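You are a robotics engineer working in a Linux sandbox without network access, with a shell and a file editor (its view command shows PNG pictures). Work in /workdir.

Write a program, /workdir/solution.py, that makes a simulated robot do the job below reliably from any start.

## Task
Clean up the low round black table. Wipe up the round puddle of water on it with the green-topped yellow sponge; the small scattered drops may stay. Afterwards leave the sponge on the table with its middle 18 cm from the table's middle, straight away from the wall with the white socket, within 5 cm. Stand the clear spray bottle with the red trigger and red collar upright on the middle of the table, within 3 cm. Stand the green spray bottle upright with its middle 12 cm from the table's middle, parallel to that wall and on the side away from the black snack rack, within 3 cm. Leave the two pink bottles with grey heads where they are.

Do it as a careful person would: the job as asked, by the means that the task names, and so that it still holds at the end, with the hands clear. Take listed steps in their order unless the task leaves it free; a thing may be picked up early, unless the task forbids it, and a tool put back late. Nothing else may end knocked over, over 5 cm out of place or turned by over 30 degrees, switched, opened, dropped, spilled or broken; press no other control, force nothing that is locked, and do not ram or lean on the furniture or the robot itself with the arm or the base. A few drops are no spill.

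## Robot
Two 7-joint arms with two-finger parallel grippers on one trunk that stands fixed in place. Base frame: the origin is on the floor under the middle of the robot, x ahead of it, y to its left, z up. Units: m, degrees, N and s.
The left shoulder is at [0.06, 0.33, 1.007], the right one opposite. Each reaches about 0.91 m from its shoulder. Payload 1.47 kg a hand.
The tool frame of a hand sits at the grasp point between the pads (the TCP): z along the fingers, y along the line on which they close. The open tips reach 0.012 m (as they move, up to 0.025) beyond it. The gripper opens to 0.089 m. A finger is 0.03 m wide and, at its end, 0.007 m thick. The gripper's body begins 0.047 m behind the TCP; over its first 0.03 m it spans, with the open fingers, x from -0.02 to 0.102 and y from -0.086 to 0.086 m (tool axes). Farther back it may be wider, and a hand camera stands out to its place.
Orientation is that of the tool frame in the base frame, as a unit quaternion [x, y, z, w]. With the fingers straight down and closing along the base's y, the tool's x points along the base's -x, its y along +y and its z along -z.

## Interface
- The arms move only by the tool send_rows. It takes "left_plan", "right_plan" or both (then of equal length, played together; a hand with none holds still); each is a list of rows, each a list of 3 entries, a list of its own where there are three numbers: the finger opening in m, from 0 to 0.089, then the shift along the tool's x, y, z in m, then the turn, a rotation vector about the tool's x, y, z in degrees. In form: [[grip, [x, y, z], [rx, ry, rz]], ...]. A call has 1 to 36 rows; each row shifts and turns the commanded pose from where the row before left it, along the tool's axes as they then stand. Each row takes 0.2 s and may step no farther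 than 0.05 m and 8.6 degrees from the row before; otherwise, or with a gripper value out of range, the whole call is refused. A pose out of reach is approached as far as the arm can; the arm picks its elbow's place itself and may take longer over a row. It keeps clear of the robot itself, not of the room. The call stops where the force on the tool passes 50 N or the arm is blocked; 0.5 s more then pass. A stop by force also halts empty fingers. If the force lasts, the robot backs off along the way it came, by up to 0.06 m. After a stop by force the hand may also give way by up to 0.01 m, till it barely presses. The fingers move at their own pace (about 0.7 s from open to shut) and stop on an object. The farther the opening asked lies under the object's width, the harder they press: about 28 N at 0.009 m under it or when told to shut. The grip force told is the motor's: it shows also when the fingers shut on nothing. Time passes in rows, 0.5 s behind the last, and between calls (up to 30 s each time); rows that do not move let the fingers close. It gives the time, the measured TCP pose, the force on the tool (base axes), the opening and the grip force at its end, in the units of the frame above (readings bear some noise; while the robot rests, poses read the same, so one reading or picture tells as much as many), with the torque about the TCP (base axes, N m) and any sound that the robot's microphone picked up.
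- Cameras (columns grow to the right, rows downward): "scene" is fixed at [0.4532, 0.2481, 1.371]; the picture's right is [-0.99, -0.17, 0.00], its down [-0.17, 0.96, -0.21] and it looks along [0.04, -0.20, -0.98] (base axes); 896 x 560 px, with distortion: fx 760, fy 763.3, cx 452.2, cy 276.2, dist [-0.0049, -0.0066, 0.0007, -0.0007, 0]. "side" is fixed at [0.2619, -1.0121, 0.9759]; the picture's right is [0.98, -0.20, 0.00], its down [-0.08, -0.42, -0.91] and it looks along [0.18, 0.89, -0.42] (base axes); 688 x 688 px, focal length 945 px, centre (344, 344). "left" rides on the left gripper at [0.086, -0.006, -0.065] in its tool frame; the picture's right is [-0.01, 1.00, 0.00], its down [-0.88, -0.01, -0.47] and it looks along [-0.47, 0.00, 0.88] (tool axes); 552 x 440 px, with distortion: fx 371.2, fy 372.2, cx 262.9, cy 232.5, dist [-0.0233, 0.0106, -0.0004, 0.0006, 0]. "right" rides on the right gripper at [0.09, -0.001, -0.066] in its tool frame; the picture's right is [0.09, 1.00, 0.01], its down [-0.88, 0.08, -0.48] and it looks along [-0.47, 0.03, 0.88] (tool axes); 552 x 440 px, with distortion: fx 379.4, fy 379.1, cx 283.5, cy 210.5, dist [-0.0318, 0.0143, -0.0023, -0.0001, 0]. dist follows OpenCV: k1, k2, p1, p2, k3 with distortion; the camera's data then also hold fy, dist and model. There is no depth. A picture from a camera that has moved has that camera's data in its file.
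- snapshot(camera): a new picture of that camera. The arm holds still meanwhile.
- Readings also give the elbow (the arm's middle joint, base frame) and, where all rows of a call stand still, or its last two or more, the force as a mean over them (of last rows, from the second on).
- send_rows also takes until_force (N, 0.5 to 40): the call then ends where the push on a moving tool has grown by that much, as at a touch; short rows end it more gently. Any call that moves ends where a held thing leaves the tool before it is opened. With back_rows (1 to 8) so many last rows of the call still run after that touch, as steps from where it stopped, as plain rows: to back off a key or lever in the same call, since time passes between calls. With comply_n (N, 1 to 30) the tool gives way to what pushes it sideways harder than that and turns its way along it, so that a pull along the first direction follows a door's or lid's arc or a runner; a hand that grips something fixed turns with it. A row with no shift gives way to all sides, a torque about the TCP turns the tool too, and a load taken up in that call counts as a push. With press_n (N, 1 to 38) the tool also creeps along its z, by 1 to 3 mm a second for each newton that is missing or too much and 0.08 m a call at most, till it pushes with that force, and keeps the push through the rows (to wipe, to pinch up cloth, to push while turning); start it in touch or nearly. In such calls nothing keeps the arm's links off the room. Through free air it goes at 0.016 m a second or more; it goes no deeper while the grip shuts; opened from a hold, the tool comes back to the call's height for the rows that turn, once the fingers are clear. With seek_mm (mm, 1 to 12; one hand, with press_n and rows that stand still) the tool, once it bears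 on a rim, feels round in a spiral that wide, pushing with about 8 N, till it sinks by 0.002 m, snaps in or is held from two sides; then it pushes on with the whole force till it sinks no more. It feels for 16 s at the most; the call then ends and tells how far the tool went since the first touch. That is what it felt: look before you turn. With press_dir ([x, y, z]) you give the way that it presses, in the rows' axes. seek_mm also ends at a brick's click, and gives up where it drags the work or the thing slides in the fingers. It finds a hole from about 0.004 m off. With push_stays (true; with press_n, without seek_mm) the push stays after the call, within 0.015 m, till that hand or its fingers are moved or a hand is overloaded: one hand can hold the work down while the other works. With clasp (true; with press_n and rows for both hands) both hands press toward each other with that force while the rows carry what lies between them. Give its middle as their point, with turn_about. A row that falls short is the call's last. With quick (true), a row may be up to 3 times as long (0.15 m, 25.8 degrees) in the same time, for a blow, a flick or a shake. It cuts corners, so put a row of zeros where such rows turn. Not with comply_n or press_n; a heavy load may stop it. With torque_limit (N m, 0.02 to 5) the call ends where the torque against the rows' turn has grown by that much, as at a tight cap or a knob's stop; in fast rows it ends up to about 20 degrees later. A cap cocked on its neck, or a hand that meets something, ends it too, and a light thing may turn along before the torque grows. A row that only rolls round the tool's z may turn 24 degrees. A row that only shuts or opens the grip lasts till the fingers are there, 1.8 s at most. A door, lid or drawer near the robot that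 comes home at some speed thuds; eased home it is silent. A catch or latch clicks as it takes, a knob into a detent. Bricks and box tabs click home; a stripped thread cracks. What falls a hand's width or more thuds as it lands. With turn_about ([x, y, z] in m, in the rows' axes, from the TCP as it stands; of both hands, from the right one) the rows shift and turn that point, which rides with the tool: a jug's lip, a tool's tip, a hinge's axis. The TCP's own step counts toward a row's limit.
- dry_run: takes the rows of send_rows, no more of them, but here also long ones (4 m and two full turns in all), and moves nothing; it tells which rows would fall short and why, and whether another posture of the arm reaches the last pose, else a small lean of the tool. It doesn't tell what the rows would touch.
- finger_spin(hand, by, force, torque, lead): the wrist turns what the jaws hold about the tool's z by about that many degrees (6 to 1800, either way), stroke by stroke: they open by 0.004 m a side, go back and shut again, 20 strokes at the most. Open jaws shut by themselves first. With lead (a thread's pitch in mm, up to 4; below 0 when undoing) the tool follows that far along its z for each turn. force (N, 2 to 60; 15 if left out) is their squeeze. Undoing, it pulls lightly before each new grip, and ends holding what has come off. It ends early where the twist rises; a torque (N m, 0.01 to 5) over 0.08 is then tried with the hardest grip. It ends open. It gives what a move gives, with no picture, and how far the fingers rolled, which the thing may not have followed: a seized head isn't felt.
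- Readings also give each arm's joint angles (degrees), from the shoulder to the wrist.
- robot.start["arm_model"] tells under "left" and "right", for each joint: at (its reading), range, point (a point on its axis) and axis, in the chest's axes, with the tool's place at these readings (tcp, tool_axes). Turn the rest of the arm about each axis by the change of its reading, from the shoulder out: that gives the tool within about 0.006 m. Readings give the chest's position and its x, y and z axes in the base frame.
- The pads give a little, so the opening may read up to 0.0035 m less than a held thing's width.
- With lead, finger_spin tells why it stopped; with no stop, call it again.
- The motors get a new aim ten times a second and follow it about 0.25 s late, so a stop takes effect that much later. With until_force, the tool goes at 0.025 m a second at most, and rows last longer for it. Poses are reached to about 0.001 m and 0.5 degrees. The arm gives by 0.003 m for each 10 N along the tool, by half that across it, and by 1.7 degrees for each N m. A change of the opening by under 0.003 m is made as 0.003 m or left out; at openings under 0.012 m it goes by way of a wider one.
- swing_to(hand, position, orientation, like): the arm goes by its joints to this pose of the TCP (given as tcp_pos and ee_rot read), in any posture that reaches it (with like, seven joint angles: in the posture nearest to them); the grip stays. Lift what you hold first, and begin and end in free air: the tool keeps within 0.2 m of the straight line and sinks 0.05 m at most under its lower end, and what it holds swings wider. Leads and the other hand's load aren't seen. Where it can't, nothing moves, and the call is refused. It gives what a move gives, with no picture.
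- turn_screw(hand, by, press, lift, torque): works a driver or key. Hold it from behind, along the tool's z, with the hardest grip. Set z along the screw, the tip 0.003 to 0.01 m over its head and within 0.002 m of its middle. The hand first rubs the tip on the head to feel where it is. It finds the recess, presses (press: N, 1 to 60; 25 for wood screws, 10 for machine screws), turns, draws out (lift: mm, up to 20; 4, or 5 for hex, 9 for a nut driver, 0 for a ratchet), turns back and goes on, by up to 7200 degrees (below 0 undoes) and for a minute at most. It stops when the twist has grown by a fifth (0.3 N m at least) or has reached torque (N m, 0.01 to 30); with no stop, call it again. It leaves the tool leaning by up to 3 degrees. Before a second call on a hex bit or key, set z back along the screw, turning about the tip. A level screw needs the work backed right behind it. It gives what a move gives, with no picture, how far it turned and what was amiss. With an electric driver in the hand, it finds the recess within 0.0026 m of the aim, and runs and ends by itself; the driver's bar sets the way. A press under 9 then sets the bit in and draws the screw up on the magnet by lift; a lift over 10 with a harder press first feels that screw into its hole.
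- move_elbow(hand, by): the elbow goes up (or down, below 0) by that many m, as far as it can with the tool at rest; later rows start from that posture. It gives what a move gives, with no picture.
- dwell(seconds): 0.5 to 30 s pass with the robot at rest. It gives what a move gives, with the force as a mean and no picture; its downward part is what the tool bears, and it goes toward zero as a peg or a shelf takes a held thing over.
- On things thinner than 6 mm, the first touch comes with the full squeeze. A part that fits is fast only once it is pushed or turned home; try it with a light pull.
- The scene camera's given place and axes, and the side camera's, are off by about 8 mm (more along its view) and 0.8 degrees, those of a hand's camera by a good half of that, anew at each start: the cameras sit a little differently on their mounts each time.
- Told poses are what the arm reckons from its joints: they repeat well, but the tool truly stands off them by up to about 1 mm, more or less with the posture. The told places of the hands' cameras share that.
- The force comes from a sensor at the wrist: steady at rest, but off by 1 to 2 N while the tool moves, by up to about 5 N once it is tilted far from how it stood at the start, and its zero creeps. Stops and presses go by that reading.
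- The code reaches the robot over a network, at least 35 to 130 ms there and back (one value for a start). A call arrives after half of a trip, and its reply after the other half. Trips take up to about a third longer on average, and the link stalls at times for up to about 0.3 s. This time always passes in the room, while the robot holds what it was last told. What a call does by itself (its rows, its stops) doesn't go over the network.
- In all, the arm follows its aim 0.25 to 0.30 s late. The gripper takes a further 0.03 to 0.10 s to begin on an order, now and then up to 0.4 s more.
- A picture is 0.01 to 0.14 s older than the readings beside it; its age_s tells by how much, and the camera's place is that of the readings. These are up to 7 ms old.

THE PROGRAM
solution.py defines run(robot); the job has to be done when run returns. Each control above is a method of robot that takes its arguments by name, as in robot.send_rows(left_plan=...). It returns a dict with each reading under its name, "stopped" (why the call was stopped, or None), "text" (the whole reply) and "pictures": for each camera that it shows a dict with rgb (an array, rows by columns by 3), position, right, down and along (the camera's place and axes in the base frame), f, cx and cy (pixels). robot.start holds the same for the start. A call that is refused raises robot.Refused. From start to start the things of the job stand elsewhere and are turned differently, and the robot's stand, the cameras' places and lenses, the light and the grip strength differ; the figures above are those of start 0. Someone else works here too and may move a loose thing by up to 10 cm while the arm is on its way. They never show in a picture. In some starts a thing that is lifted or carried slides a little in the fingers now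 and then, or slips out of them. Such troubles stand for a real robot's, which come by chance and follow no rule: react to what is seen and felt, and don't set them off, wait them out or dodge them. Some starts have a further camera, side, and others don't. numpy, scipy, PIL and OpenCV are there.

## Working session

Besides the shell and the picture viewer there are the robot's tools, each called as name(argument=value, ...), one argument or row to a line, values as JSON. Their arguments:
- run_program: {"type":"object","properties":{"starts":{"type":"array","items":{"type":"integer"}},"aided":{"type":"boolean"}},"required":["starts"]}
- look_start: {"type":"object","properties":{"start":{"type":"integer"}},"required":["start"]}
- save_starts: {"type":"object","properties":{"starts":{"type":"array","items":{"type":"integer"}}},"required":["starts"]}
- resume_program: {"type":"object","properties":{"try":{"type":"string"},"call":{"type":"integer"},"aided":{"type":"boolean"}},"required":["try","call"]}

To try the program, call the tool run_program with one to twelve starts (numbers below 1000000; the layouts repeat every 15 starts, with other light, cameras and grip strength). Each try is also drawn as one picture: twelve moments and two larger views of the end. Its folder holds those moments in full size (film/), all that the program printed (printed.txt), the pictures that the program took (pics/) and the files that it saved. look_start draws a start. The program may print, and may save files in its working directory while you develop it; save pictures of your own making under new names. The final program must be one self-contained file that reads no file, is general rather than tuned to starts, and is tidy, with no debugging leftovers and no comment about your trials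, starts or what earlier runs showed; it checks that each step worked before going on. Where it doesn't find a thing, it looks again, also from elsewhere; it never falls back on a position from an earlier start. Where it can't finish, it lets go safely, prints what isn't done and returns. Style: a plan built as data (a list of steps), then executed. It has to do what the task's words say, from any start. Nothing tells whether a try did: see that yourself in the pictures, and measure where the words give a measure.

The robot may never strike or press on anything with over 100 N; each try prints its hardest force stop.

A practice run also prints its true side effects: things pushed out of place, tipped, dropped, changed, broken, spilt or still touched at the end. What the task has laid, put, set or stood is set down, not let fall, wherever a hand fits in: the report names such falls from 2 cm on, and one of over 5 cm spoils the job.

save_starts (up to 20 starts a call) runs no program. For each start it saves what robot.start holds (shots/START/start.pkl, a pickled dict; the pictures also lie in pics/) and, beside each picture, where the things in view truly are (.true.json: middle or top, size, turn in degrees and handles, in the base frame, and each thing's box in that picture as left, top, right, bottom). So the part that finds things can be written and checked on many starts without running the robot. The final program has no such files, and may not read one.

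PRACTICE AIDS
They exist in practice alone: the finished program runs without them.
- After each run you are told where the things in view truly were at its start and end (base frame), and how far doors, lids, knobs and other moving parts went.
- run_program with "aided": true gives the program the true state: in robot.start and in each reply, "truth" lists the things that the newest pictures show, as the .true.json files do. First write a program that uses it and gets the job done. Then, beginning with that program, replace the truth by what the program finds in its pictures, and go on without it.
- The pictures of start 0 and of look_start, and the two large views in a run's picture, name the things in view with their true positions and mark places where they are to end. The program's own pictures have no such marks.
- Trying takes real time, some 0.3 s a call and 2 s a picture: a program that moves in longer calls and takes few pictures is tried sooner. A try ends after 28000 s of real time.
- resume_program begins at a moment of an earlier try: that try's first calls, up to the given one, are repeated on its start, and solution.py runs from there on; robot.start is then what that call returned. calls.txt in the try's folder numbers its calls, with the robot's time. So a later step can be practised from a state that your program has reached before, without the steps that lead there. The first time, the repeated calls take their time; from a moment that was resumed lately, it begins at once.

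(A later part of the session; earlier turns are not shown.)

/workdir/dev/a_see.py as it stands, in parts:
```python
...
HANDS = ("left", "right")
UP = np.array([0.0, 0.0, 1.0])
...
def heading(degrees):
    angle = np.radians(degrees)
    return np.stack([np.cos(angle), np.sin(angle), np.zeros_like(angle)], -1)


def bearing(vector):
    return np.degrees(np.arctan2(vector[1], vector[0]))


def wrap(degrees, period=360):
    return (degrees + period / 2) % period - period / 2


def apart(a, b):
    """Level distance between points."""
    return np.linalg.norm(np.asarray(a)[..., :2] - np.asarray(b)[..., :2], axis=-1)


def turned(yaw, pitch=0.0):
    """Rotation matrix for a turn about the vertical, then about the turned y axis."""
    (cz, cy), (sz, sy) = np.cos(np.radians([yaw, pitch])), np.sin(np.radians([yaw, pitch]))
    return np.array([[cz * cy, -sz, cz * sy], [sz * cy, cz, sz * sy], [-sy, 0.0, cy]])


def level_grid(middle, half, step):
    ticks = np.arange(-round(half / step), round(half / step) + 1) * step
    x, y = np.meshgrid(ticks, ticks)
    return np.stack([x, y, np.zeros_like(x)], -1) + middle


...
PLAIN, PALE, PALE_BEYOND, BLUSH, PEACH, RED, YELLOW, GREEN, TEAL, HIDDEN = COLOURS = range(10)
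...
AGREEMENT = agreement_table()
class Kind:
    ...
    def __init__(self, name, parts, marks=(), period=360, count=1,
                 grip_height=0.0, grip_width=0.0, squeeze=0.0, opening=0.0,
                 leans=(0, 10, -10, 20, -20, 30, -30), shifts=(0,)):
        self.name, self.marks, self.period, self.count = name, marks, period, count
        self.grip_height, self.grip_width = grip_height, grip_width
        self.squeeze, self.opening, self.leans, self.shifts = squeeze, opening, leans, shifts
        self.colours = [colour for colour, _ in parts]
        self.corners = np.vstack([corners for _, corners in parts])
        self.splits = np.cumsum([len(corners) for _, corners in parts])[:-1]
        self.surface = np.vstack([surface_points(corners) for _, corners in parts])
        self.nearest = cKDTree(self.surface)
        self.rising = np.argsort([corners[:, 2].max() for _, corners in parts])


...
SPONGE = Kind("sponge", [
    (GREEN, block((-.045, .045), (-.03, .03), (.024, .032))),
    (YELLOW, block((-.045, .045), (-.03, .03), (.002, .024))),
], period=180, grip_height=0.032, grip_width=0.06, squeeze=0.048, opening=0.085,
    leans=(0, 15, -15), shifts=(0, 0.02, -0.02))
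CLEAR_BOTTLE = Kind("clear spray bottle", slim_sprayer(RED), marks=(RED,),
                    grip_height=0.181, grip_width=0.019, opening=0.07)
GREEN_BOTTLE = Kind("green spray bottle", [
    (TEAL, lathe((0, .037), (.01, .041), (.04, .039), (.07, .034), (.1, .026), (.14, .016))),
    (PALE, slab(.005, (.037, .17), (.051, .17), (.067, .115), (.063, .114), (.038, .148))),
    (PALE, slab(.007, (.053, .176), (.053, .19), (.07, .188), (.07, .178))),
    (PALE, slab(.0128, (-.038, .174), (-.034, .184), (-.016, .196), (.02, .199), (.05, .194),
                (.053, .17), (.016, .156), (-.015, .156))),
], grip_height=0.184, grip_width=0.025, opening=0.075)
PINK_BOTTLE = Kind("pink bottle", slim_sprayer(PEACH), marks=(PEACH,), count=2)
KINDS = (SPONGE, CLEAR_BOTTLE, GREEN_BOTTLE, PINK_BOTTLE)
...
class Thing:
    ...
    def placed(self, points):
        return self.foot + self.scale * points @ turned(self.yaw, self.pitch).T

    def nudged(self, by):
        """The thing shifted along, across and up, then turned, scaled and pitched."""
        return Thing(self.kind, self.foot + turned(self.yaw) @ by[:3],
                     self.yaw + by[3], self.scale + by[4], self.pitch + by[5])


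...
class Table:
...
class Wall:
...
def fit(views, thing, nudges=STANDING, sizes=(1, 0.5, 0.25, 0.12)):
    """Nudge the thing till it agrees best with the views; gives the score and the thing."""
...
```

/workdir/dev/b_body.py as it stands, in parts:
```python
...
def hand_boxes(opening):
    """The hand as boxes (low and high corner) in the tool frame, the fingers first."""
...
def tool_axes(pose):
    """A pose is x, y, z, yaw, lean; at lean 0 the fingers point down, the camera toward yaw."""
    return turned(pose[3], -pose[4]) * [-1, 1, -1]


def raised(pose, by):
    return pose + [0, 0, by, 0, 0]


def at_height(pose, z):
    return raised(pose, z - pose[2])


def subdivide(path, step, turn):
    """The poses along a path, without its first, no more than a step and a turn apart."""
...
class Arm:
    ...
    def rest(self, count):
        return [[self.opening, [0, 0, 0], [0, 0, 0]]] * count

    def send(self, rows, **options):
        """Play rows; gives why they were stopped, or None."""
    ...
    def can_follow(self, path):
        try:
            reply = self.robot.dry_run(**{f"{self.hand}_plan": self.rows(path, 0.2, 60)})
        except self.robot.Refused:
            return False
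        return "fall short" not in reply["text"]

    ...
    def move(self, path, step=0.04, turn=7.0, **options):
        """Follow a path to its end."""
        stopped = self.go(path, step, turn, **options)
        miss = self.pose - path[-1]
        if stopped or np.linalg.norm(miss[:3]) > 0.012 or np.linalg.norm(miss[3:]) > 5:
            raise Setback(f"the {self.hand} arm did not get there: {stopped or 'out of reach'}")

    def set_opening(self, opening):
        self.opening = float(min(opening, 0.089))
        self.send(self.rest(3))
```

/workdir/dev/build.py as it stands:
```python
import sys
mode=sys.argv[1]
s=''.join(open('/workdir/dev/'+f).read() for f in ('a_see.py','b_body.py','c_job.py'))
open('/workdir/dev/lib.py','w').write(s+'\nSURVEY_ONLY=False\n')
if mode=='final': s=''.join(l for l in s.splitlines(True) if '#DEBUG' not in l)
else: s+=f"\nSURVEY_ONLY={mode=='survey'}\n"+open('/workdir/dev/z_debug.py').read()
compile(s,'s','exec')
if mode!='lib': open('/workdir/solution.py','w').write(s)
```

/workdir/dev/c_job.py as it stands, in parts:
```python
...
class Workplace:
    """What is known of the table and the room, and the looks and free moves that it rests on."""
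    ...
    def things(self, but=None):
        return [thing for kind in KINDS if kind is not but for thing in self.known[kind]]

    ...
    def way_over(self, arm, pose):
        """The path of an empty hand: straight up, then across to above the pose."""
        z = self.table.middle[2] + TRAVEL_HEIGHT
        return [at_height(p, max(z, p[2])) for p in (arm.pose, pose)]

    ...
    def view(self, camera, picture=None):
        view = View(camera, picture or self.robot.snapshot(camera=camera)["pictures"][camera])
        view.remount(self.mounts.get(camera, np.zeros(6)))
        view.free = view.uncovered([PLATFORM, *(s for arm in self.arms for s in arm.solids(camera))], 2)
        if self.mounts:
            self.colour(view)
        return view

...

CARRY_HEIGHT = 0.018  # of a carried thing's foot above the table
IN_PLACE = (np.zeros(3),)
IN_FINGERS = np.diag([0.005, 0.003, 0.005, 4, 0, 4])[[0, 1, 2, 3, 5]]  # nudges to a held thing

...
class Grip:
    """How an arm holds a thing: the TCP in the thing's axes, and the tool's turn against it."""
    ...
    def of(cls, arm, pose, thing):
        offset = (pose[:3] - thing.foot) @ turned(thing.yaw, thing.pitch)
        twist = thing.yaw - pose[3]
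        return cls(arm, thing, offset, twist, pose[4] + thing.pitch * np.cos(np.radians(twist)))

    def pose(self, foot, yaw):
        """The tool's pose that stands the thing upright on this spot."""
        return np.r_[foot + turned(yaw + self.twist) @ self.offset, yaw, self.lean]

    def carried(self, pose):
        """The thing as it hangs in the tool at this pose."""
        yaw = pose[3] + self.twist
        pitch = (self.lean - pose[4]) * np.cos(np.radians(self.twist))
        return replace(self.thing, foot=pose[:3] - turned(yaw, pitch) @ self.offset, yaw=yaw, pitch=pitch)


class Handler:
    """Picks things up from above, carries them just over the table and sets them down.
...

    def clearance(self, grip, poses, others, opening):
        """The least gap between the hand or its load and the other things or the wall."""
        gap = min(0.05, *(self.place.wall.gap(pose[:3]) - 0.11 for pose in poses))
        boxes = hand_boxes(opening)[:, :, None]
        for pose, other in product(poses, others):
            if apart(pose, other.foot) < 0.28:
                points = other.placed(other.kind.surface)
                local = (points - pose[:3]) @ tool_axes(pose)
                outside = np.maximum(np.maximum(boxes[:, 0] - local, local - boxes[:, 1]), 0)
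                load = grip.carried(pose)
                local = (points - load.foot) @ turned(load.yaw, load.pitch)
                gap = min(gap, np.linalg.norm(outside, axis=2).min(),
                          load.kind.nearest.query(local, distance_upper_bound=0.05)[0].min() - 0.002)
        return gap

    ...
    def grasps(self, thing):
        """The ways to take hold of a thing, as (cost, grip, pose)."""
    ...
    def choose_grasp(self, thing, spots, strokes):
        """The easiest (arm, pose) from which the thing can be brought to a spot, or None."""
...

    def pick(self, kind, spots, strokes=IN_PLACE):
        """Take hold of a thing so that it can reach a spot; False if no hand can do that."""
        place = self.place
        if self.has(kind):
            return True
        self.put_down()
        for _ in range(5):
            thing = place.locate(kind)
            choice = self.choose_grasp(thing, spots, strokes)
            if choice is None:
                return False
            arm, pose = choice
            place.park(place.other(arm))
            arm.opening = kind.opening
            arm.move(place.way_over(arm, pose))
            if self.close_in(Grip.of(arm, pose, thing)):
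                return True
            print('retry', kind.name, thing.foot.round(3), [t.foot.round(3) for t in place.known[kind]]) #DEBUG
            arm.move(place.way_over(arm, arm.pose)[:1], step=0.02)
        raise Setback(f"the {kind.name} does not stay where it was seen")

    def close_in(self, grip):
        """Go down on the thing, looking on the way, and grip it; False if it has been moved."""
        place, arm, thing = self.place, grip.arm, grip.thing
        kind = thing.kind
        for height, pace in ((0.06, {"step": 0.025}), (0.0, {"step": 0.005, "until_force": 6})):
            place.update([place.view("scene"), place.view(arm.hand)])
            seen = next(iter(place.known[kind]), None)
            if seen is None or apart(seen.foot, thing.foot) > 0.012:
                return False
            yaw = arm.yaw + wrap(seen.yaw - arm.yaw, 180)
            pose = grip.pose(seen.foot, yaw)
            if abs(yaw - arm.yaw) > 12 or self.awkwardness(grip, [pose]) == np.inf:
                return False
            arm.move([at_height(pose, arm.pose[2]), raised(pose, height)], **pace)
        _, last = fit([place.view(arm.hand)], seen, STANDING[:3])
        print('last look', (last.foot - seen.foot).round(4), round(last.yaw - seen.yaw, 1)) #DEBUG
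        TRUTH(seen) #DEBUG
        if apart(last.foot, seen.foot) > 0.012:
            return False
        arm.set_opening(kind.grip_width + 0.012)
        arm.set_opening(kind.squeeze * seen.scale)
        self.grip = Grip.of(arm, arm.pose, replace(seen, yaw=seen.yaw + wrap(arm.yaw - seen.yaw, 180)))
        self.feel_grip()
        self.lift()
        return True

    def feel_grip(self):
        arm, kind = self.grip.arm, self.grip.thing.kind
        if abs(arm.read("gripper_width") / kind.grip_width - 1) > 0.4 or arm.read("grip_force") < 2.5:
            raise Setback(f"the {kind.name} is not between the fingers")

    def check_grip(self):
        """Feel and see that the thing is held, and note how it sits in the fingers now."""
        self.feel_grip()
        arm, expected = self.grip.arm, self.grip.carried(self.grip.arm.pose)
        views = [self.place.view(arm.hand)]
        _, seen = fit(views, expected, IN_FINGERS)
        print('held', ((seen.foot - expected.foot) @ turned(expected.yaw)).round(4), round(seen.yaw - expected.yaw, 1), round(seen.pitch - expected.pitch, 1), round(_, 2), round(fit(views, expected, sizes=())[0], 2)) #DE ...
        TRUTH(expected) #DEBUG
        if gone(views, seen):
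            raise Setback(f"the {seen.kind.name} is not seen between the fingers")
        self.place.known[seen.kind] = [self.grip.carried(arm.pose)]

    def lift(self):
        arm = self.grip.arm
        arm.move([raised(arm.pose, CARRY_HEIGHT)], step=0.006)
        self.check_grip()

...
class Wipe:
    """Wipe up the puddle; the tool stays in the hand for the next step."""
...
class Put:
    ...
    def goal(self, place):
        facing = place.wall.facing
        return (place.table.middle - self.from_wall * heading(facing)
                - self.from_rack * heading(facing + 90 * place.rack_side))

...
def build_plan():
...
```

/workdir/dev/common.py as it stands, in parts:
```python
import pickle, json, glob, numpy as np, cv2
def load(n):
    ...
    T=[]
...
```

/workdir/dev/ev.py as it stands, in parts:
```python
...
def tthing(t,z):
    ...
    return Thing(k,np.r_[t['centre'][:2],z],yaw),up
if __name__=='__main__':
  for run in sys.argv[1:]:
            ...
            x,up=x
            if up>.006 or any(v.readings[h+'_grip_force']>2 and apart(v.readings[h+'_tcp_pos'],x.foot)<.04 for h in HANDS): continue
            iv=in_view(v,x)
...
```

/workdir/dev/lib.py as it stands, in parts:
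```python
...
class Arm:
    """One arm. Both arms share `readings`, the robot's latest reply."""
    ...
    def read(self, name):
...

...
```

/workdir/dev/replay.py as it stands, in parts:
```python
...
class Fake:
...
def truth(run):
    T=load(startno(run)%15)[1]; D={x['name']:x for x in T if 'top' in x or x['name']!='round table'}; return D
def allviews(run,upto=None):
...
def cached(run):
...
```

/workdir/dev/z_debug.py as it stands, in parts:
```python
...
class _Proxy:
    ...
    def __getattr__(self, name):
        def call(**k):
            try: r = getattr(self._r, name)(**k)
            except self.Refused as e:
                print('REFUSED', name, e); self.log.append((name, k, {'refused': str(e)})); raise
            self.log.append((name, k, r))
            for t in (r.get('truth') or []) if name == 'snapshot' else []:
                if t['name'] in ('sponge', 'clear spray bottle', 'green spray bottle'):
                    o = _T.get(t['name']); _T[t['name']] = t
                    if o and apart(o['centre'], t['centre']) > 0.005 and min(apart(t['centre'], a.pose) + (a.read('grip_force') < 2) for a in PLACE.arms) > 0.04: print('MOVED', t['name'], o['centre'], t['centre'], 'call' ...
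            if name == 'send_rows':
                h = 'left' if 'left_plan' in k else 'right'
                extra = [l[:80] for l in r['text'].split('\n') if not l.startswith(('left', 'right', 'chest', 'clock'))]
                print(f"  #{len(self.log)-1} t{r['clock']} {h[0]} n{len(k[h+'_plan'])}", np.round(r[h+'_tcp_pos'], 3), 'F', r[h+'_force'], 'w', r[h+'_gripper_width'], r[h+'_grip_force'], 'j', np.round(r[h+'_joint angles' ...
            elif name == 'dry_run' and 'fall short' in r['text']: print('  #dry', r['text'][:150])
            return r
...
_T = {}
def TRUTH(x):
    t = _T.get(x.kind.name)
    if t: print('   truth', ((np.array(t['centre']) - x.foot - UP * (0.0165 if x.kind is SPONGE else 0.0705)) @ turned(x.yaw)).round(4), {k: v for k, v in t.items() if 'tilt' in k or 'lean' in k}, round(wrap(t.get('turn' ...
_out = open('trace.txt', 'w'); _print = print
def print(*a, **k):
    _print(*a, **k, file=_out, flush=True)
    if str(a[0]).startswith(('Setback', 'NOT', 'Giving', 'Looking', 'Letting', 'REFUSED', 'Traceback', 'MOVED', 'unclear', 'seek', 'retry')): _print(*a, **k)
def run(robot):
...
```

```bash
cd /workdir/dev && cat > chk.py <<'E'
# per run: grasp spot against the layout's start spot, and largest held-fit deviations
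from replay import *
import re
for d in sorted(glob.glob(f'/workdir/runs/{sys.argv[1]}*_start*')):
    n=int(d.split('start')[1]); T={x['name']:x for x in load(n%15)[1] if 'centre' in x}
    tr=open(d+'/trace.txt').read()
    G=[np.array(m.split(),float) for m in re.findall(r'grasp \w+ \[(.*?)\]',tr)]
    H=np.array([np.r_[np.array(a.split(),float)*1000,np.array(b.split(),float)] for a,b in re.findall(r'held \[(.*?)\] (.*)',tr)])
    print(n,[int(1000*min(apart(g,T[k]['centre']) for k in('sponge','clear spray bottle','green spray bottle'))) for g in G],'lean',[int(g[4]) for g in G],'held x',H[:,0].round().astype(int),'z',H[:,2].round().astype(int),'p',abs(H[:,4]).max(), re.findall(r'wet \d+',tr), 'sound' in tr)
E
python3 chk.py 00[78]; grep -h "\['" ../runs/00[78]*/trace.txt | sed "s/.*\['//" | sed 's/[0-9]\+/N/g' | sort | uniq -c
```

```text
0 [20, 0, 0] lean [-15, -30, 0] held x [ 1  0 -1  0  0  0  1  0  0] z [-6 -3 -3 -3 -4  8  2  0 -1] p 4.5 ['wet 0'] False
2 [3, 3, 5] lean [-15, -30, 0] held x [ 4  0 -1  4  4 -1  1 -1  1] z [  1  -9 -10   4   6   2 -13   1  -6] p 4.5 ['wet 0'] False
3 [1, 2, 1] lean [0, 20, 0] held x [ 0 -1  0  0 -1  8  7  0 -1] z [-4 -5 -4 -4 -4  6  1  2  4] p 1.5 ['wet 0'] False
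4 [1, 1, 1] lean [15, -10, 0] held x [-4 -3 -3 -5 -2 -2 -1  0 -1 -2] z [ -5  -2  -2   0 -11  -3   1   0   0  -1] p 9.0 ['wet 0'] False
5 [1, 2, 2] lean [0, -20, 0] held x [-2 -2 -5 -4 -2 -1  0 -1  1] z [-4 -4  0 -2 -4  4  2  3 -1] p 0.0 ['wet 0'] False
6 [1, 1, 3] lean [0, 0, 0] held x [ 0  0  0  0  0  2 -2  2  1] z [-5 -6 -5 -6 -6 11  1  7  0] p 0.5 ['wet 0'] False
7 [1, 2, 1, 251, 242] lean [0, -10, 0, -10, -10] held x [ 3 -1  2  4  1  3  1  1  1 -6 -6  1 -2] z [ -1  -8  -4   0  -8   4   4 -19   6 -11  -2   2   5] p 4.0 ['wet 0'] False
1000 [1, 3, 2] lean [15, 0, 0] held x [-3 -4 -3 -3 -3  0 -1  0  1] z [-3 -1 -3 -2 -2  1  2  1  0] p 1.5 ['wet 0'] False
1001 [1, 1, 1] lean [-15, -10, 0] held x [ 0  0  0  0  0 -1  0 -1  0] z [-11  -4  -6  -5  -5   7   5   6   4] p 4.0 ['wet 0'] False
1002 [22, 1, 1] lean [0, -10, 0] held x [ 1  0  0  0  0 -2  0  2  2] z [-4 -4 -7 -6 -9  8  2  1  0] p 2.0 ['wet 0'] False
1003 [1, 1, 1] lean [0, 20, 0] held x [ 0  0  0  0  0 -3  4 -1  0] z [-4 -4 -5 -4 -4  1  1  3  2] p 2.0 ['wet 0'] False
1004 [1, 2, 1] lean [0, -20, 0] held x [ 0  0  0 -1  0  0  0  1  4] z [ -8  -5 -10 -11 -10   5   5   0 -18] p 2.0 ['wet 0'] False
998 [20, 1, 0] lean [0, 10, 0] held x [0 0 0 0 0 2 1 0 0] z [-6 -4 -5 -6 -5 16 11  2  2] p 2.0 ['wet 0'] False
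999 [1, 1, 0] lean [15, 0, 0] held x [-2  1 -5 -3 -2  2  0 -1 -1] z [-3 -1  0 -1 -2  2  5  1  2] p 3.5 ['wet 0'] False
      9 stopped in row N (left hand): the force on the tool changed by as much as was a']
     11 stopped in row N (left hand): the force on the tool changed by as much as was as']
     46 stopped in row N (right hand): the force on the tool changed by as much as was ']
     56 stopped in row N (right hand): the force on the tool changed by as much as was a']
```

```bash
cd /workdir/dev && sed -i 's/^CARRY_HEIGHT = 0.018/CARRY_HEIGHT = 0.04/' c_job.py && python3 build.py lib && cat > held.py <<'E'
from ev import *
if not os.path.exists('/tmp/held.pkl'):
  D=[]
  for run in range(8):
    P,V,S=cached(run)
    for v in V:
        if v.name in HANDS and v.readings[v.name+'_grip_force']>2:
            for t in v.truth or []:
                x=tthing(t,P.table.middle[2])
                if x and x[1]>.005 and apart(x[0].foot,v.readings[v.name+'_tcp_pos'])<.04: D.append((run,v,replace(x[0],foot=x[0].foot+x[1]*UP)))
  pickle.dump(D,open('/tmp/held.pkl','wb'))
D=pickle.load(open('/tmp/held.pkl','rb'))
if __name__=='__main__':
  AGREEMENT[PALE,PALE_BEYOND]=float(sys.argv[1])
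  for run,v,x in D:
    if x.kind is SPONGE and v.i%4: continue
    h=x.kind.grip_height; N=np.array([[.006,0,0,0,0,0],[0,0,.006,0,0,0],[-h*np.radians(5),0,0,0,0,5]])
    out=[]
    for p in ([0,0,0],[0,0,3],[0,0,-3],[2,2,0],[-2,2,2]):
        s,y=fit([v],x.nudged(p@N),N,(3,1,.5,.25))
        g=(y.placed(h*UP)-x.placed(h*UP))@turned(x.yaw); out.append('%4d %3d %3d'%(g[0]*1000,g[2]*1000,y.pitch))
    print(run,'%3d'%v.i,x.kind.name[:5],' |'.join(out), round(s,2))
E
python3 -W ignore held.py 0
```

```text
0  39 spong    1   5  -1 |   5  14  20 |   1   5  -1 |   1   5  -1 |   5  14  20 0.74
0  43 spong    1   2  -1 |   5  14  22 |   1   2  -1 |   1   2  -1 |   5  14  22 0.7
0  48 spong    1   4  -1 |   5  17  22 |   1   4  -1 |   1   4  -1 |   5  17  22 0.77
0  52 spong    2   8   6 |   5  18  23 |   2   8   6 |   5  18  23 |   5  18  23 0.76
0  57 spong    2   7   2 |   5  15  22 |   2   7   2 |   2   7   2 |   5  15  22 0.77
0  79 clear    0  12   0 |   0  13   0 | -36  -9 -15 |  -5  44  -2 |  23 -106   7 0.36
0  83 clear    0 -12   0 |   0   6   0 |   0 -16   0 |   0 -16   0 |   8 -46   2 0.29
0 106 green    0   3   0 |   0   3   0 |   0   3   0 |  -5  11  -1 |   0   3   0 0.28
0 110 green    0   3   0 |   0   3   0 |   0   3   0 |  -5  11  -1 |   5  -7   1 0.31
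1  39 spong   -3  -3   2 |  -1  -7   1 |  -3  -3   2 |  -1  -7   1 |  -5   5  -7 0.62
1  43 spong   -5   5  -6 |   0 -10   2 |  -5   5  -6 |  -5   6 -17 |  -5   6 -17 0.6
1  47 spong   -3  -4   2 |   0  -9   5 |  -3  -4   2 |   0  -9   5 |  -5   5  -8 0.56
1  51 spong    0  -7   5 |   0  -7   5 |   0  -7   5 |   0  -7   5 |  -5   8 -11 0.55
1  56 spong   -6   3   0 |   0  -9   5 |  -6   3   0 |   0  -9   5 |  -5   6 -17 0.53
1  76 clear   -1  15   0 |   0  16   0 |  -4   0  -2 |  -1  15   0 |  -7   5  -5 0.61
1  80 clear    0  15   0 |   0  15   0 |   1  12   0 |   0  14  -1 |   2  19   2 0.97
1 114 green   -1   1   0 |  41  -9  15 |  -1   1   0 |  -5  18   0 |  -1   1   0 0.23
1 118 green   -1   1   0 |  -1   1   0 |  -1   1   0 |  -2   3   0 | -10  -6  -3 0.23
2  39 spong    0  -6   0 |   0  -6   0 |   0  -6   0 |   0  -6   0 |   5   9  23 0.79
2  43 spong    0  -9   6 |   0  -7   6 |   0  -7   6 |   0  -9   6 |   5   7  26 0.77
2  49 spong    0  -6  -1 |   0  -6  -1 |   0  -6  -1 |   0  -6  -1 |   5   8  26 0.78
2  53 spong    0  -6   6 |   0  -6   6 |   0  -6   6 |   0  -6   6 |   5   9  25 0.78
2  58 spong    0 -10  -1 |   0 -10  -1 |   0 -10  -1 |   0 -10  -1 |   0 -12   7 0.79
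2  80 clear   -1 -48   0 |  -1 -43   0 |  -1 -49   0 |  -1 -49   0 |   4 -42   2 0.32
2  84 clear   -1 -169   0 |  17 -171   7 |  -3 -166   0 |  -3 -166   0 |   4 -61   2 0.23
2 107 green    1   3   0 |   2   0   1 |   1   3   0 |   1   3   0 |  41 -65  11 0.23
2 111 green    0   6   0 |   0   6   0 |   0   6   0 |   0   6   0 | -11  -6  -5 0.22
3  39 spong    0  -6   1 |   5 -21   3 |   0  -6   1 |  -5   8 -18 |  -6   4   1 0.69
3  43 spong    0  -6   0 |   5 -21   5 |   0  -6   0 |  -5   8 -18 |  -5   5  -1 0.6
3  48 spong    0  -6   2 |   4 -17  13 |   0  -6   2 |  -4  -8 -15 |  -2   0  -2 0.6
3  52 spong   -1  -4   1 |   5 -21   3 |  -1  -4   1 |  -1  -4   1 |  -1  -6   3 0.69
3  57 spong    0  -6   6 |   2 -17  13 |   0  -6   6 |  -5  10 -17 |  -4   2  -1 0.52
3  78 clear  -14  -3 -15 | -10  -4 -20 | -13  -3   0 |   0   7 -12 | -10  -4 -20 0.78
3  82 clear  -17  -3 -11 |  -5   5 -17 |   0   0  -5 |  -4   5 -11 | -17  -4 -12 0.83
3 105 green   -1   1   0 |  41 -10  15 |  -1   1   0 |  -2   3   0 | -17   8  -5 0.19
3 109 green    1  -3   0 |   1  -3   0 |   1  -3   0 |  -4   4  -1 | -11   4  -3 0.24
4  44 spong   -4   0   0 |   0  -6   3 |  -6   0   2 |   0  -6   3 |   1 -10   8 0.64
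4  48 spong   -3  -1   1 |   0  -6   5 |  -3  -1   1 |   0  -6   5 |  -9 -22  55 0.42
4  53 spong   -4  -1   3 |   0  -9  11 |  -4  -1   3 |   0  -9  11 | -10 -24  46 0.48
4  57 spong   -3  -1   0 |   1 -12  12 |  -4   0   0 |   1 -12  12 |   0 -12  12 0.68
4  62 spong   -4   0   1 |   5 -19  15 |  -4   0   1 |   0  -6   5 |  -9 -25  55 0.55
4  73 spong   -3  -3   3 |  -1  -6   7 |  -3  -3   3 |  -1  -6   7 |  -4   0   0 0.66
4  95 clear   -1   1   0 |  10 -16   3 |  -3   3   0 |  -3   3   0 |   0   1   1 0.39
4  99 clear    0   0   0 |   0   0   0 | -13  -8  -5 |  -5  10  -1 | -13  -9  -5 0.3
4 122 green    0   0   0 |   0   0   0 |   0   0   0 |   0   0   0 |   0   0   0 0.51
4 126 green   -1  -1   0 |  -1  -1   0 |   0   6   0 |   0   6   0 |  -1  -1   0 0.68
5  39 spong    0  -6   2 |   5 -18   5 |   0  -6   2 |  -5   9 -11 |  -5  10 -17 0.54
5  43 spong    0  -6   2 |   0  -6   2 |   0  -6   2 |  -5  10 -16 |  -5  10 -16 0.54
5  48 spong    0  -6   2 |   5 -18   6 |   0  -6   2 |  -5  10 -15 |  -5  10 -15 0.52
5  52 spong    0  -6   7 |   5 -18   5 |   0  -6   1 |  -5  10 -17 |  -5   5  -2 0.62
5  57 spong    0  -6   2 |   5 -18   5 |   0  -6   2 |  -5  10 -16 |  -5  10 -17 0.52
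5  78 clear    0   6   0 |   0   6   0 |   0   6   0 |   0   6   0 |  -5  20  -1 0.4
5  82 clear    0   3   0 |   0   3   0 | -20 -63 -15 |   0   3   0 |  -5  17  -1 0.27
5 105 green    0   0   0 |   0   0   0 |   0   0   0 |  -3   4   0 |  -5  11  -5 0.18
5 109 green    0   0   0 |   0   0   0 |   0   0   0 |   0   0   0 |  -8  -6  -2 0.25
6  49 spong   -5   4  -1 |   5 -19   6 |  -5   4  -1 |   0 -12  10 |  -8   8  -1 0.64
6  53 spong   -5   4  -5 |   0  -9   3 |  -5   4  -5 |   0  -9   3 |  -5   4  -5 0.58
6  58 spong   -3  -3   1 |   0 -13  15 |  -3  -3   1 |  -1  -4   7 |  -8   8  -2 0.57
6  62 spong   -4  -1   0 |   0 -10   3 |  -4  -1   0 |  -3  -6   3 | -11  11  -2 0.62
6  67 spong   -3  -3   1 |   0  -9   8 |  -3  -3   1 |   0  -9   8 | -10  10  -2 0.57
6  89 clear   -1   8  -1 |  -1   8  -1 |  -4   8  -2 |  -1   8  -1 |   4  22   0 0.42
6  93 clear   -2   7  -1 |  -1  10  -1 |  -4   7  -2 |  -2   7  -1 |   1  19   0 0.47
6 114 green    0   0  -1 |   0   0  -1 |   0   0  -1 |  -3 -19   0 |   5 -20  12 0.45
6 118 green    0  -1   0 |   0  -1   0 |   0  -1   0 |   0  -1   0 |   0  -1   0 0.53
7  45 spong    0  -6   5 |   0  -6   5 |   0  -6   5 |   0  -6   5 |  -5   5  -6 0.52
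7  49 spong    0  -7   0 |   4 -16   2 |   0  -7   0 |   2 -12  12 |  -7   9 -22 0.52
7  55 spong   -2  -1  -2 |   0  -9   1 |  -2  -1  -2 |   0  -7   5 |  -5   6 -22 0.5
7  59 spong   -2   0  -5 |   0  -9   7 |  -2   0  -5 |   0  -9   7 |  -2  -1  -2 0.58
7  64 spong   -5   4  -7 |   0  -9   6 |  -5   4  -7 |   0  -9   6 |  -8   8  -5 0.5
7  86 clear   -4   1  -2 |  -4   1  -2 |  -4   1  -2 |  -5  -1  -3 |   4  20  22 0.33
7  90 clear   -5   0  -2 |  -5   0  -2 |  -4   2  -2 |  -5   0  -2 |   3  22  16 0.36
7 179 clear    0  15   0 |   0  15   0 |   0  15   0 |  -5  -4  -2 |   2  24  10 0.36
7 183 clear   -2  -1   0 |  -2  -1   0 |   0  15   0 |  -2  -3   0 |   5  29  11 0.33
```

```bash
cd /workdir/dev && cat > ik.py <<'E'
# stand-in robot for offline planning tests: kinematics only
from replay import *
def fk(m,q):
    P,A=np.array(m['point']),np.array(m['axis']); R=np.eye(3); t=np.zeros(3); pts=[]; axs=[]
    for i in range(7):
        p,a=R@P[i]+t,R@A[i]; pts.append(p); axs.append(a)
        S=cv2.Rodrigues(a*np.radians(q[i]-m['at'][i]))[0]; R=S@R; t=S@(t-p)+p
    return R@np.array(m['tcp'])+t+[0,0,1.007], R@np.array(m['tool_axes']).T, np.array(pts)+[0,0,1.007], np.array(axs)
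E
cat > cover.py <<'E'
from ev import *
from collections import Counter
rng=np.random.default_rng(int(sys.argv[1]))
def world(n):
    s,T=load(n); P=Workplace(Fake(s)); tb=[t for t in T if t['name']=='round table' and 'top' in t][0]
    P.table=Table(np.array(tb['top'])); f=tb['yaw']+90; P.wall=Wall(P.table.middle*[1,1,0]+.42*heading(f),f); P.rack_side=-1
    for m in (n,n+15,(n+30) if n<10 else n):
      for t in load(m)[1]:
        x=tthing(t,P.table.middle[2]) if 'centre' in t else None
        if x and x[0].kind is not PINK_BOTTLE and not P.known[x[0].kind]: P.known[x[0].kind].append(x[0])
    P.known[PINK_BOTTLE]=[Thing(PINK_BOTTLE,P.table.middle+.22*heading(f)+a*heading(f+90),f+90) for a in (.093,-.107)]
    return P,f
Arm.can_follow=lambda s,p: True
lib.print=lambda *a:None
if __name__=='__main__':
  C=Counter()
  for k in range(int(sys.argv[2])):
    n=k%15; P,f=world(n); H=Handler(P); plan=build_plan(); H.reserved={s.kind:s.goal(P) for s in plan[1:]}
    kind=KINDS[k//15%3]; x=P.known[kind][0]
    while True:
        d=rng.uniform(.05,.1)*heading(rng.uniform(0,360)); y=replace(x,foot=x.foot+d,yaw=x.yaw+(rng.uniform(-90,90) if kind is SPONGE else rng.uniform(-25,25)))
        if apart(y.foot,P.table.middle)<.315 and all(apart(y.foot,o.foot)>.1 for o in P.things(but=kind)): break
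    P.known[kind]=[y]; res=''
    for kk,spots,strokes in ((SPONGE,[(P.table.middle-.22*heading(f),0)],Wipe.strokes(.047)),(CLEAR_BOTTLE,None,IN_PLACE),(GREEN_BOTTLE,None,IN_PLACE)):
        g=H.reserved[kk]; spots=spots or [(g,0)]+[(g+.0105*heading(bearing(a.shoulder-g)),1) for a in P.arms]
        th=P.known[kk][0]; c=H.choose_grasp(th,spots,strokes)
        res+='.' if c else 'r' if H.grasps(th) else 'G'
        if res[-1]=='G': print(n,kind.name[:5],kk.name[:5],'reach',round(min(apart(th.foot,a.shoulder) for a in P.arms),3),'near',round(min(apart(th.foot,o.foot) for o in P.things(but=kk)),3),'rel yaw',round(wrap(th.yaw-bearing(th.foot-P.arms[1].shoulder),180)))
        P.known[kk]=[replace(th,foot=g)]
    C[kind.name[:5],res]+=1
  print(sorted(C.items()))
E
time (python3 -W ignore cover.py 0 225 > /tmp/e1 & python3 -W ignore cover.py 1 225 > /tmp/e2; wait); cat /tmp/e1 /tmp/e2
```

```text
2 clear clear reach 0.734 near 0.266 rel yaw -57
3 clear clear reach 0.704 near 0.327 rel yaw -84
4 clear clear reach 0.725 near 0.33 rel yaw -31
8 clear clear reach 0.7 near 0.306 rel yaw -48
12 clear spong reach 0.464 near 0.104 rel yaw 71
8 green green reach 0.419 near 0.096 rel yaw 73
14 green green reach 0.409 near 0.094 rel yaw -87
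2 clear clear reach 0.695 near 0.288 rel yaw -68
4 clear clear reach 0.688 near 0.257 rel yaw -48
8 clear clear reach 0.697 near 0.239 rel yaw -83
11 spong spong reach 0.55 near 0.101 rel yaw 37
1 clear clear reach 0.739 near 0.288 rel yaw -35
4 clear clear reach 0.686 near 0.252 rel yaw -57
5 clear clear reach 0.683 near 0.266 rel yaw -78
11 clear clear reach 0.673 near 0.242 rel yaw -70
13 clear clear reach 0.682 near 0.25 rel yaw -62
14 clear clear reach 0.709 near 0.285 rel yaw -72
14 green green reach 0.407 near 0.09 rel yaw 81
4 spong spong reach 0.542 near 0.127 rel yaw 70
14 spong spong reach 0.516 near 0.106 rel yaw -86
[(('clear', '...'), 61), (('clear', '.G.'), 13), (('clear', 'G..'), 1), (('green', '...'), 54), (('green', 'r..'), 18), (('green', 'r.G'), 3), (('spong', '...'), 71), (('spong', 'G..'), 3), (('spong', 'r..'), 1)]
11 spong spong reach 0.524 near 0.11 rel yaw -79
12 spong spong reach 0.546 near 0.11 rel yaw 62
4 clear clear reach 0.715 near 0.263 rel yaw -66
12 clear clear reach 0.699 near 0.266 rel yaw -50
10 spong spong reach 0.356 near 0.108 rel yaw 42
0 clear clear reach 0.688 near 0.31 rel yaw -80
1 clear clear reach 0.739 near 0.301 rel yaw -71
5 clear clear reach 0.689 near 0.283 rel yaw -74
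8 clear clear reach 0.676 near 0.286 rel yaw -82
11 clear clear reach 0.712 near 0.255 rel yaw -48
2 green green reach 0.385 near 0.092 rel yaw 88
14 green green reach 0.399 near 0.099 rel yaw 55
5 clear clear reach 0.736 near 0.294 rel yaw -43
12 clear clear reach 0.683 near 0.271 rel yaw -60
4 green green reach 0.446 near 0.086 rel yaw -71
12 green green reach 0.452 near 0.086 rel yaw -73
3 clear clear reach 0.679 near 0.323 rel yaw -81
5 clear clear reach 0.69 near 0.318 rel yaw -77
11 clear clear reach 0.687 near 0.306 rel yaw -63
13 clear clear reach 0.712 near 0.273 rel yaw -46
14 clear clear reach 0.705 near 0.293 rel yaw -48
14 green green reach 0.405 near 0.093 rel yaw 72
9 spong spong reach 0.485 near 0.101 rel yaw 42
10 spong spong reach 0.357 near 0.104 rel yaw 67
1 clear clear reach 0.691 near 0.253 rel yaw -68
3 clear clear reach 0.663 near 0.292 rel yaw -76
4 clear clear reach 0.693 near 0.322 rel yaw -65
11 clear clear reach 0.69 near 0.276 rel yaw -59
12 clear clear reach 0.713 near 0.309 rel yaw -39
14 clear clear reach 0.685 near 0.283 rel yaw -59
[(('clear', '...'), 54), (('clear', '.G.'), 20), (('clear', 'r..'), 1), (('green', '...'), 53), (('green', 'r..'), 17), (('green', 'r.G'), 5), (('spong', '...'), 70), (('spong', 'G..'), 5)]
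real	5m56.704s
user	11m40.190s
sys	0m2.001s
```

```bash
cd /workdir/dev && python3 - <<'E'
a=open('a_see.py').read()
a=a.replace('''                 leans=(0, 10, -10, 20, -20, 30, -30), shifts=(0,)):
''','''                 leans=(30, 20, 10, 0, -10, -20, -30, -40, -50), shifts=(0.003,),
                 skews=(0, 20, -20, 40, -40)):
''')
a=a.replace('''        self.squeeze, self.opening, self.leans, self.shifts = squeeze, opening, leans, shifts
''','''        self.squeeze, self.opening = squeeze, opening
        self.holds = list(product(leans, shifts, skews))
''')
a=a.replace("leans=(0, 15, -15), shifts=(0, 0.02, -0.02))","leans=(15, 0, -15, -30), shifts=(0, 0.02, -0.02), skews=(0, 15, -15))")
a=a.replace("grip_width=0.019, opening=0.07)","grip_width=0.019, opening=0.08)").replace("grip_width=0.025, opening=0.075)","grip_width=0.025, opening=0.08, skews=(0, 20, -20))")
open('a_see.py','w').write(a)
c=open('c_job.py').read()
i=c.index('    def clearance(self'); j=c.index('    def pick(self')
c=c[:i]+'''    def clearance(self, poses, others, opening, grip=None):
        """The least gap between the hand, with the load of a grip, and these things or the wall."""
        gap = min(0.05, *(self.place.wall.gap(pose[:3]) - 0.11 for pose in poses))
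        boxes = hand_boxes(opening)[:, :, None]
        for pose, other in product(poses, others):
            if apart(pose, other.foot) < 0.33:
                points = other.placed(other.kind.surface)
                local = (points - pose[:3]) @ tool_axes(pose)
                outside = np.maximum(np.maximum(boxes[:, 0] - local, local - boxes[:, 1]), 0)
                gap = min(gap, np.linalg.norm(outside, axis=2).min())
                if grip:
                    gap = min(gap, grip.carried(pose).distance(points) - 0.002)
        return gap

    def awkwardness(self, grip, poses, loaded):
        """A cost for working at these poses; infinite where it cannot be done."""
        strain = max(grip.arm.strain(pose) for pose in poses)
        if strain == np.inf:
            return strain
        kind = grip.thing.kind
        gap = self.clearance(poses, self.place.things(but=kind), kind.opening, loaded and grip)
        return strain + 80 * max(0, 0.035 - gap) if gap > 0.006 else np.inf

    def grasps(self, thing):
        """The ways to take hold of a thing, as (cost, grip, pose)."""
        kind, options = thing.kind, []
        for arm, (lean, shift, skew), half_turns in product(self.place.arms, kind.holds, (-1, 0, 1)):
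            yaw = arm.yaw + wrap(thing.yaw + skew - arm.yaw, 180) + 180 * half_turns
            pose = np.r_[thing.placed(np.array([shift, 0, kind.grip_height])), yaw, lean]
            grip = Grip.of(arm, pose, thing)
            cost = (abs(lean) / 25 + 40 * abs(shift) + abs(skew) / 8 + abs(yaw - arm.yaw) / 400
                    + apart(pose, arm.pose) + self.awkwardness(grip, [pose], loaded=False))
            cost += BIAS(kind, lean, shift, skew) #DEBUG
            if cost < np.inf:
                options.append((cost, grip, pose))
        return sorted(options, key=COST)[:60]

    def endings(self, grip, start, spots, strokes):
        """The ways to bring a held thing to one of the spots, as (cost, poses there)."""
        kind, options = grip.thing.kind, []
        to_come = [replace(thing, foot=self.reserved[thing.kind])
                   for thing in self.place.things(but=kind) if thing.kind in self.reserved]
        for (spot, cost), turn in product(spots, (0, 20, -20, 45, -45, 70, -70, 100, -100)):
            yaw = start[3] + turn
            poses = [grip.pose(spot + turned(yaw) @ stroke, yaw) for stroke in strokes]
            cost += abs(turn) / 200 + self.awkwardness(grip, poses, loaded=True)
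            if cost < np.inf:
                options.append((cost - 25 * self.clearance(poses[:1], to_come, 0, grip), poses))
        return options

    def route(self, grip, start, end):
        """A clear path at carrying height from above one pose to above another, or None."""
        table, kind = self.place.table, grip.thing.kind
        others = self.place.things(but=kind)
        end = raised(end, CARRY_HEIGHT)
        start = at_height(start, end[2])
        needed = min(0.025, self.clearance([start, end], others, kind.grip_width, grip) - 0.003)
        vias = level_grid(table.middle, table.radius, 0.05).reshape(-1, 3)
        vias = vias[apart(vias, table.middle) < table.radius - 0.07]
        vias = vias[np.argsort(apart(vias, start) + apart(vias, end))[:30]]
        paths = [[start, end]] + [[start, np.r_[via[:2], pose[2:]], end]
                                  for via in vias for pose in (start, end)]
        for path in paths:
            if all(grip.arm.strain(pose) < np.inf
                   and self.clearance([pose], others, kind.grip_width, grip) >= needed
                   for pose in subdivide(path, 0.015, 8)):
                return path
        return None

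    def choose_grasp(self, thing, spots, strokes):
        """The easiest (grip, pose) from which the thing can be brought to a spot, or None."""
        options = [(cost + more, grip, pose, poses) for cost, grip, pose in self.grasps(thing)
                   for more, poses in self.endings(grip.closed(), pose, spots, strokes)]
        failures = dict.fromkeys((grip for _, grip, _, _ in options), 0)
        for _, grip, pose, poses in sorted(options, key=COST):
            if failures[grip] >= 4:
                continue
            descent = [raised(pose, z) for z in np.arange(0, 0.2, 0.02)]
            gap = self.clearance(descent, self.place.things(but=thing.kind), thing.kind.opening)
            route = gap > 0.006 and self.route(grip.closed(), pose, poses[0])
            if route and grip.arm.can_follow([*self.place.way_over(grip.arm, pose), pose, *route, *poses]):
                print('grasp', grip.arm.hand, pose.round(3), '->', poses[0].round(3), 'twist', round(wrap(grip.twist)), 'cost', round(_, 2), 'fails', sum(failures.values())) #DEBUG
                return grip, pose
            failures[grip] += 1
        return None

'''+c[j:]
c=c.replace('''            arm, pose = choice
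''','''            grip, pose = choice
            arm = grip.arm
''').replace("self.close_in(Grip.of(arm, pose, thing))","self.close_in(grip)")
c=c.replace("yaw = arm.yaw + wrap(seen.yaw - arm.yaw, 180)","yaw = arm.yaw + wrap(seen.yaw - grip.twist - arm.yaw, 180)").replace("self.awkwardness(grip, [pose]) == np.inf","self.awkwardness(grip, [pose], loaded=False) == np.inf")
c=c.replace('''        arm.set_opening(kind.grip_width + 0.012)
        arm.set_opening(kind.squeeze * seen.scale)
        self.grip = Grip.of(arm, arm.pose, replace(seen, yaw=seen.yaw + wrap(arm.yaw - seen.yaw, 180)))
''','''        arm.set_opening(kind.grip_width + 0.004, gently=True)
        arm.set_opening(kind.squeeze * seen.scale)
        self.grip = grip.closed()
''')
c=c.replace('''    def pose(self, foot, yaw):''','''    def closed(self):
        """The grip once the fingers have turned the thing into line with them."""
        return replace(self, twist=self.twist - wrap(self.twist, 180))

    def pose(self, foot, yaw):''')
i=c.index('    def check_grip('); j=c.index('    def lift(')
c=c[:i]+'''    def check_grip(self):
        self.place.view(self.grip.arm.hand); TRUTH(self.grip.carried(self.grip.arm.pose)) #DEBUG
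        self.feel_grip()
        self.place.known[self.grip.thing.kind] = [self.grip.carried(self.grip.arm.pose)]

'''+c[j:]
c=c.replace("arm.move([raised(arm.pose, CARRY_HEIGHT)], step=0.006)","arm.move([raised(arm.pose, CARRY_HEIGHT)], step=0.008)")
c='\n'.join(l for l in c.split('\n') if not l.startswith('IN_FINGERS'))
open('c_job.py','w').write(c)
a=open('a_see.py').read()
a=a.replace('''    def nudged(self, by):''','''    def distance(self, points):
        """From its surface to the nearest of these points, up to 5 cm."""
        local = (points - self.foot) @ turned(self.yaw, self.pitch)
        return self.kind.nearest.query(local, distance_upper_bound=0.05)[0].min()

    def nudged(self, by):''')
open('a_see.py','w').write(a)
b=open('b_body.py').read()
i=b.index('    def set_opening')
b=b[:i]+'''    def set_opening(self, opening, gently=False):
        stages = np.linspace(self.opening, opening, 8)[1:-1] if gently else []
        self.opening = float(opening)
        self.send([[float(stage), [0, 0, 0], [0, 0, 0]] for stage in stages] + self.rest(3))
'''
open('b_body.py','w').write(b)
s=open('build.py').read().replace("SURVEY_ONLY=False\\n","SURVEY_ONLY=False\\nBIAS=lambda *a:0\\nTRUTH=lambda *a:0\\n"); open('build.py','w').write(s)
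z=open('z_debug.py').read().replace("_T = {}","BIAS = lambda *a: 0\n_T = {}")
z=z.replace("""    if t: print('   truth', ((np.array(t['centre']) - x.foot - UP * (0.0165 if x.kind is SPONGE else 0.0705)) @ turned(x.yaw)).round(4), {k: v for k, v in t.items() if 'tilt' in k or 'lean' in k}, round(wrap(t.get('turn', t.get('yaw', 0)) - x.yaw, 180)))""",
"""    if t:
        d = (np.array(t['centre']) - x.foot - UP * (0.0135 if x.kind is SPONGE else 0.0705)) @ turned(x.yaw)
        print('SLID' if t.get('fresh') and (abs(d).max() > 0.006 or t.get('tilt', 0) > 3) else '   truth', x.kind.name, d.round(4), t.get('tilt'), round(wrap(t.get('yaw', x.yaw) - x.yaw, 180)), t.get('fresh'))""")
z=z.replace("            for t in (r.get('truth')","            for t in _T.values(): t['fresh'] = False\n            for t in (r.get('truth')").replace("_T[t['name']] = t\n","_T[t['name']] = t; t['fresh'] = True\n").replace("'MOVED', 'unclear'","'MOVED', 'SLID', 'unclear'")
open('z_debug.py','w').write(z)
E
python3 build.py debug; sed -i 's/kind=KINDS\[k\/\/15%3\]/kind=KINDS[int(sys.argv[1])%3]/' cover.py;  time (python3 -W ignore cover.py 0 60 > /tmp/e1 & python3 -W ignore cover.py 1 60 > /tmp/e2; wait); cat /tmp/e1 /tmp/e2
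```

```text
13 spong spong reach 0.569 near 0.106 rel yaw 60
[(('spong', '...'), 59), (('spong', 'G..'), 1)]
1 clear clear reach 0.73 near 0.259 rel yaw -59
4 clear clear reach 0.731 near 0.285 rel yaw -41
4 clear clear reach 0.723 near 0.258 rel yaw -48
8 clear clear reach 0.718 near 0.299 rel yaw -68
[(('clear', '...'), 55), (('clear', '.G.'), 4), (('clear', 'r..'), 1)]
real	4m38.074s
user	8m59.421s
sys	0m0.711s
```

```bash
cd /workdir/dev && python3 build.py debug && echo 'BIAS = lambda kind, lean, shift, skew: -abs(skew)/4 + lean/10' >> ../solution.py
```

```text
(no output)
```

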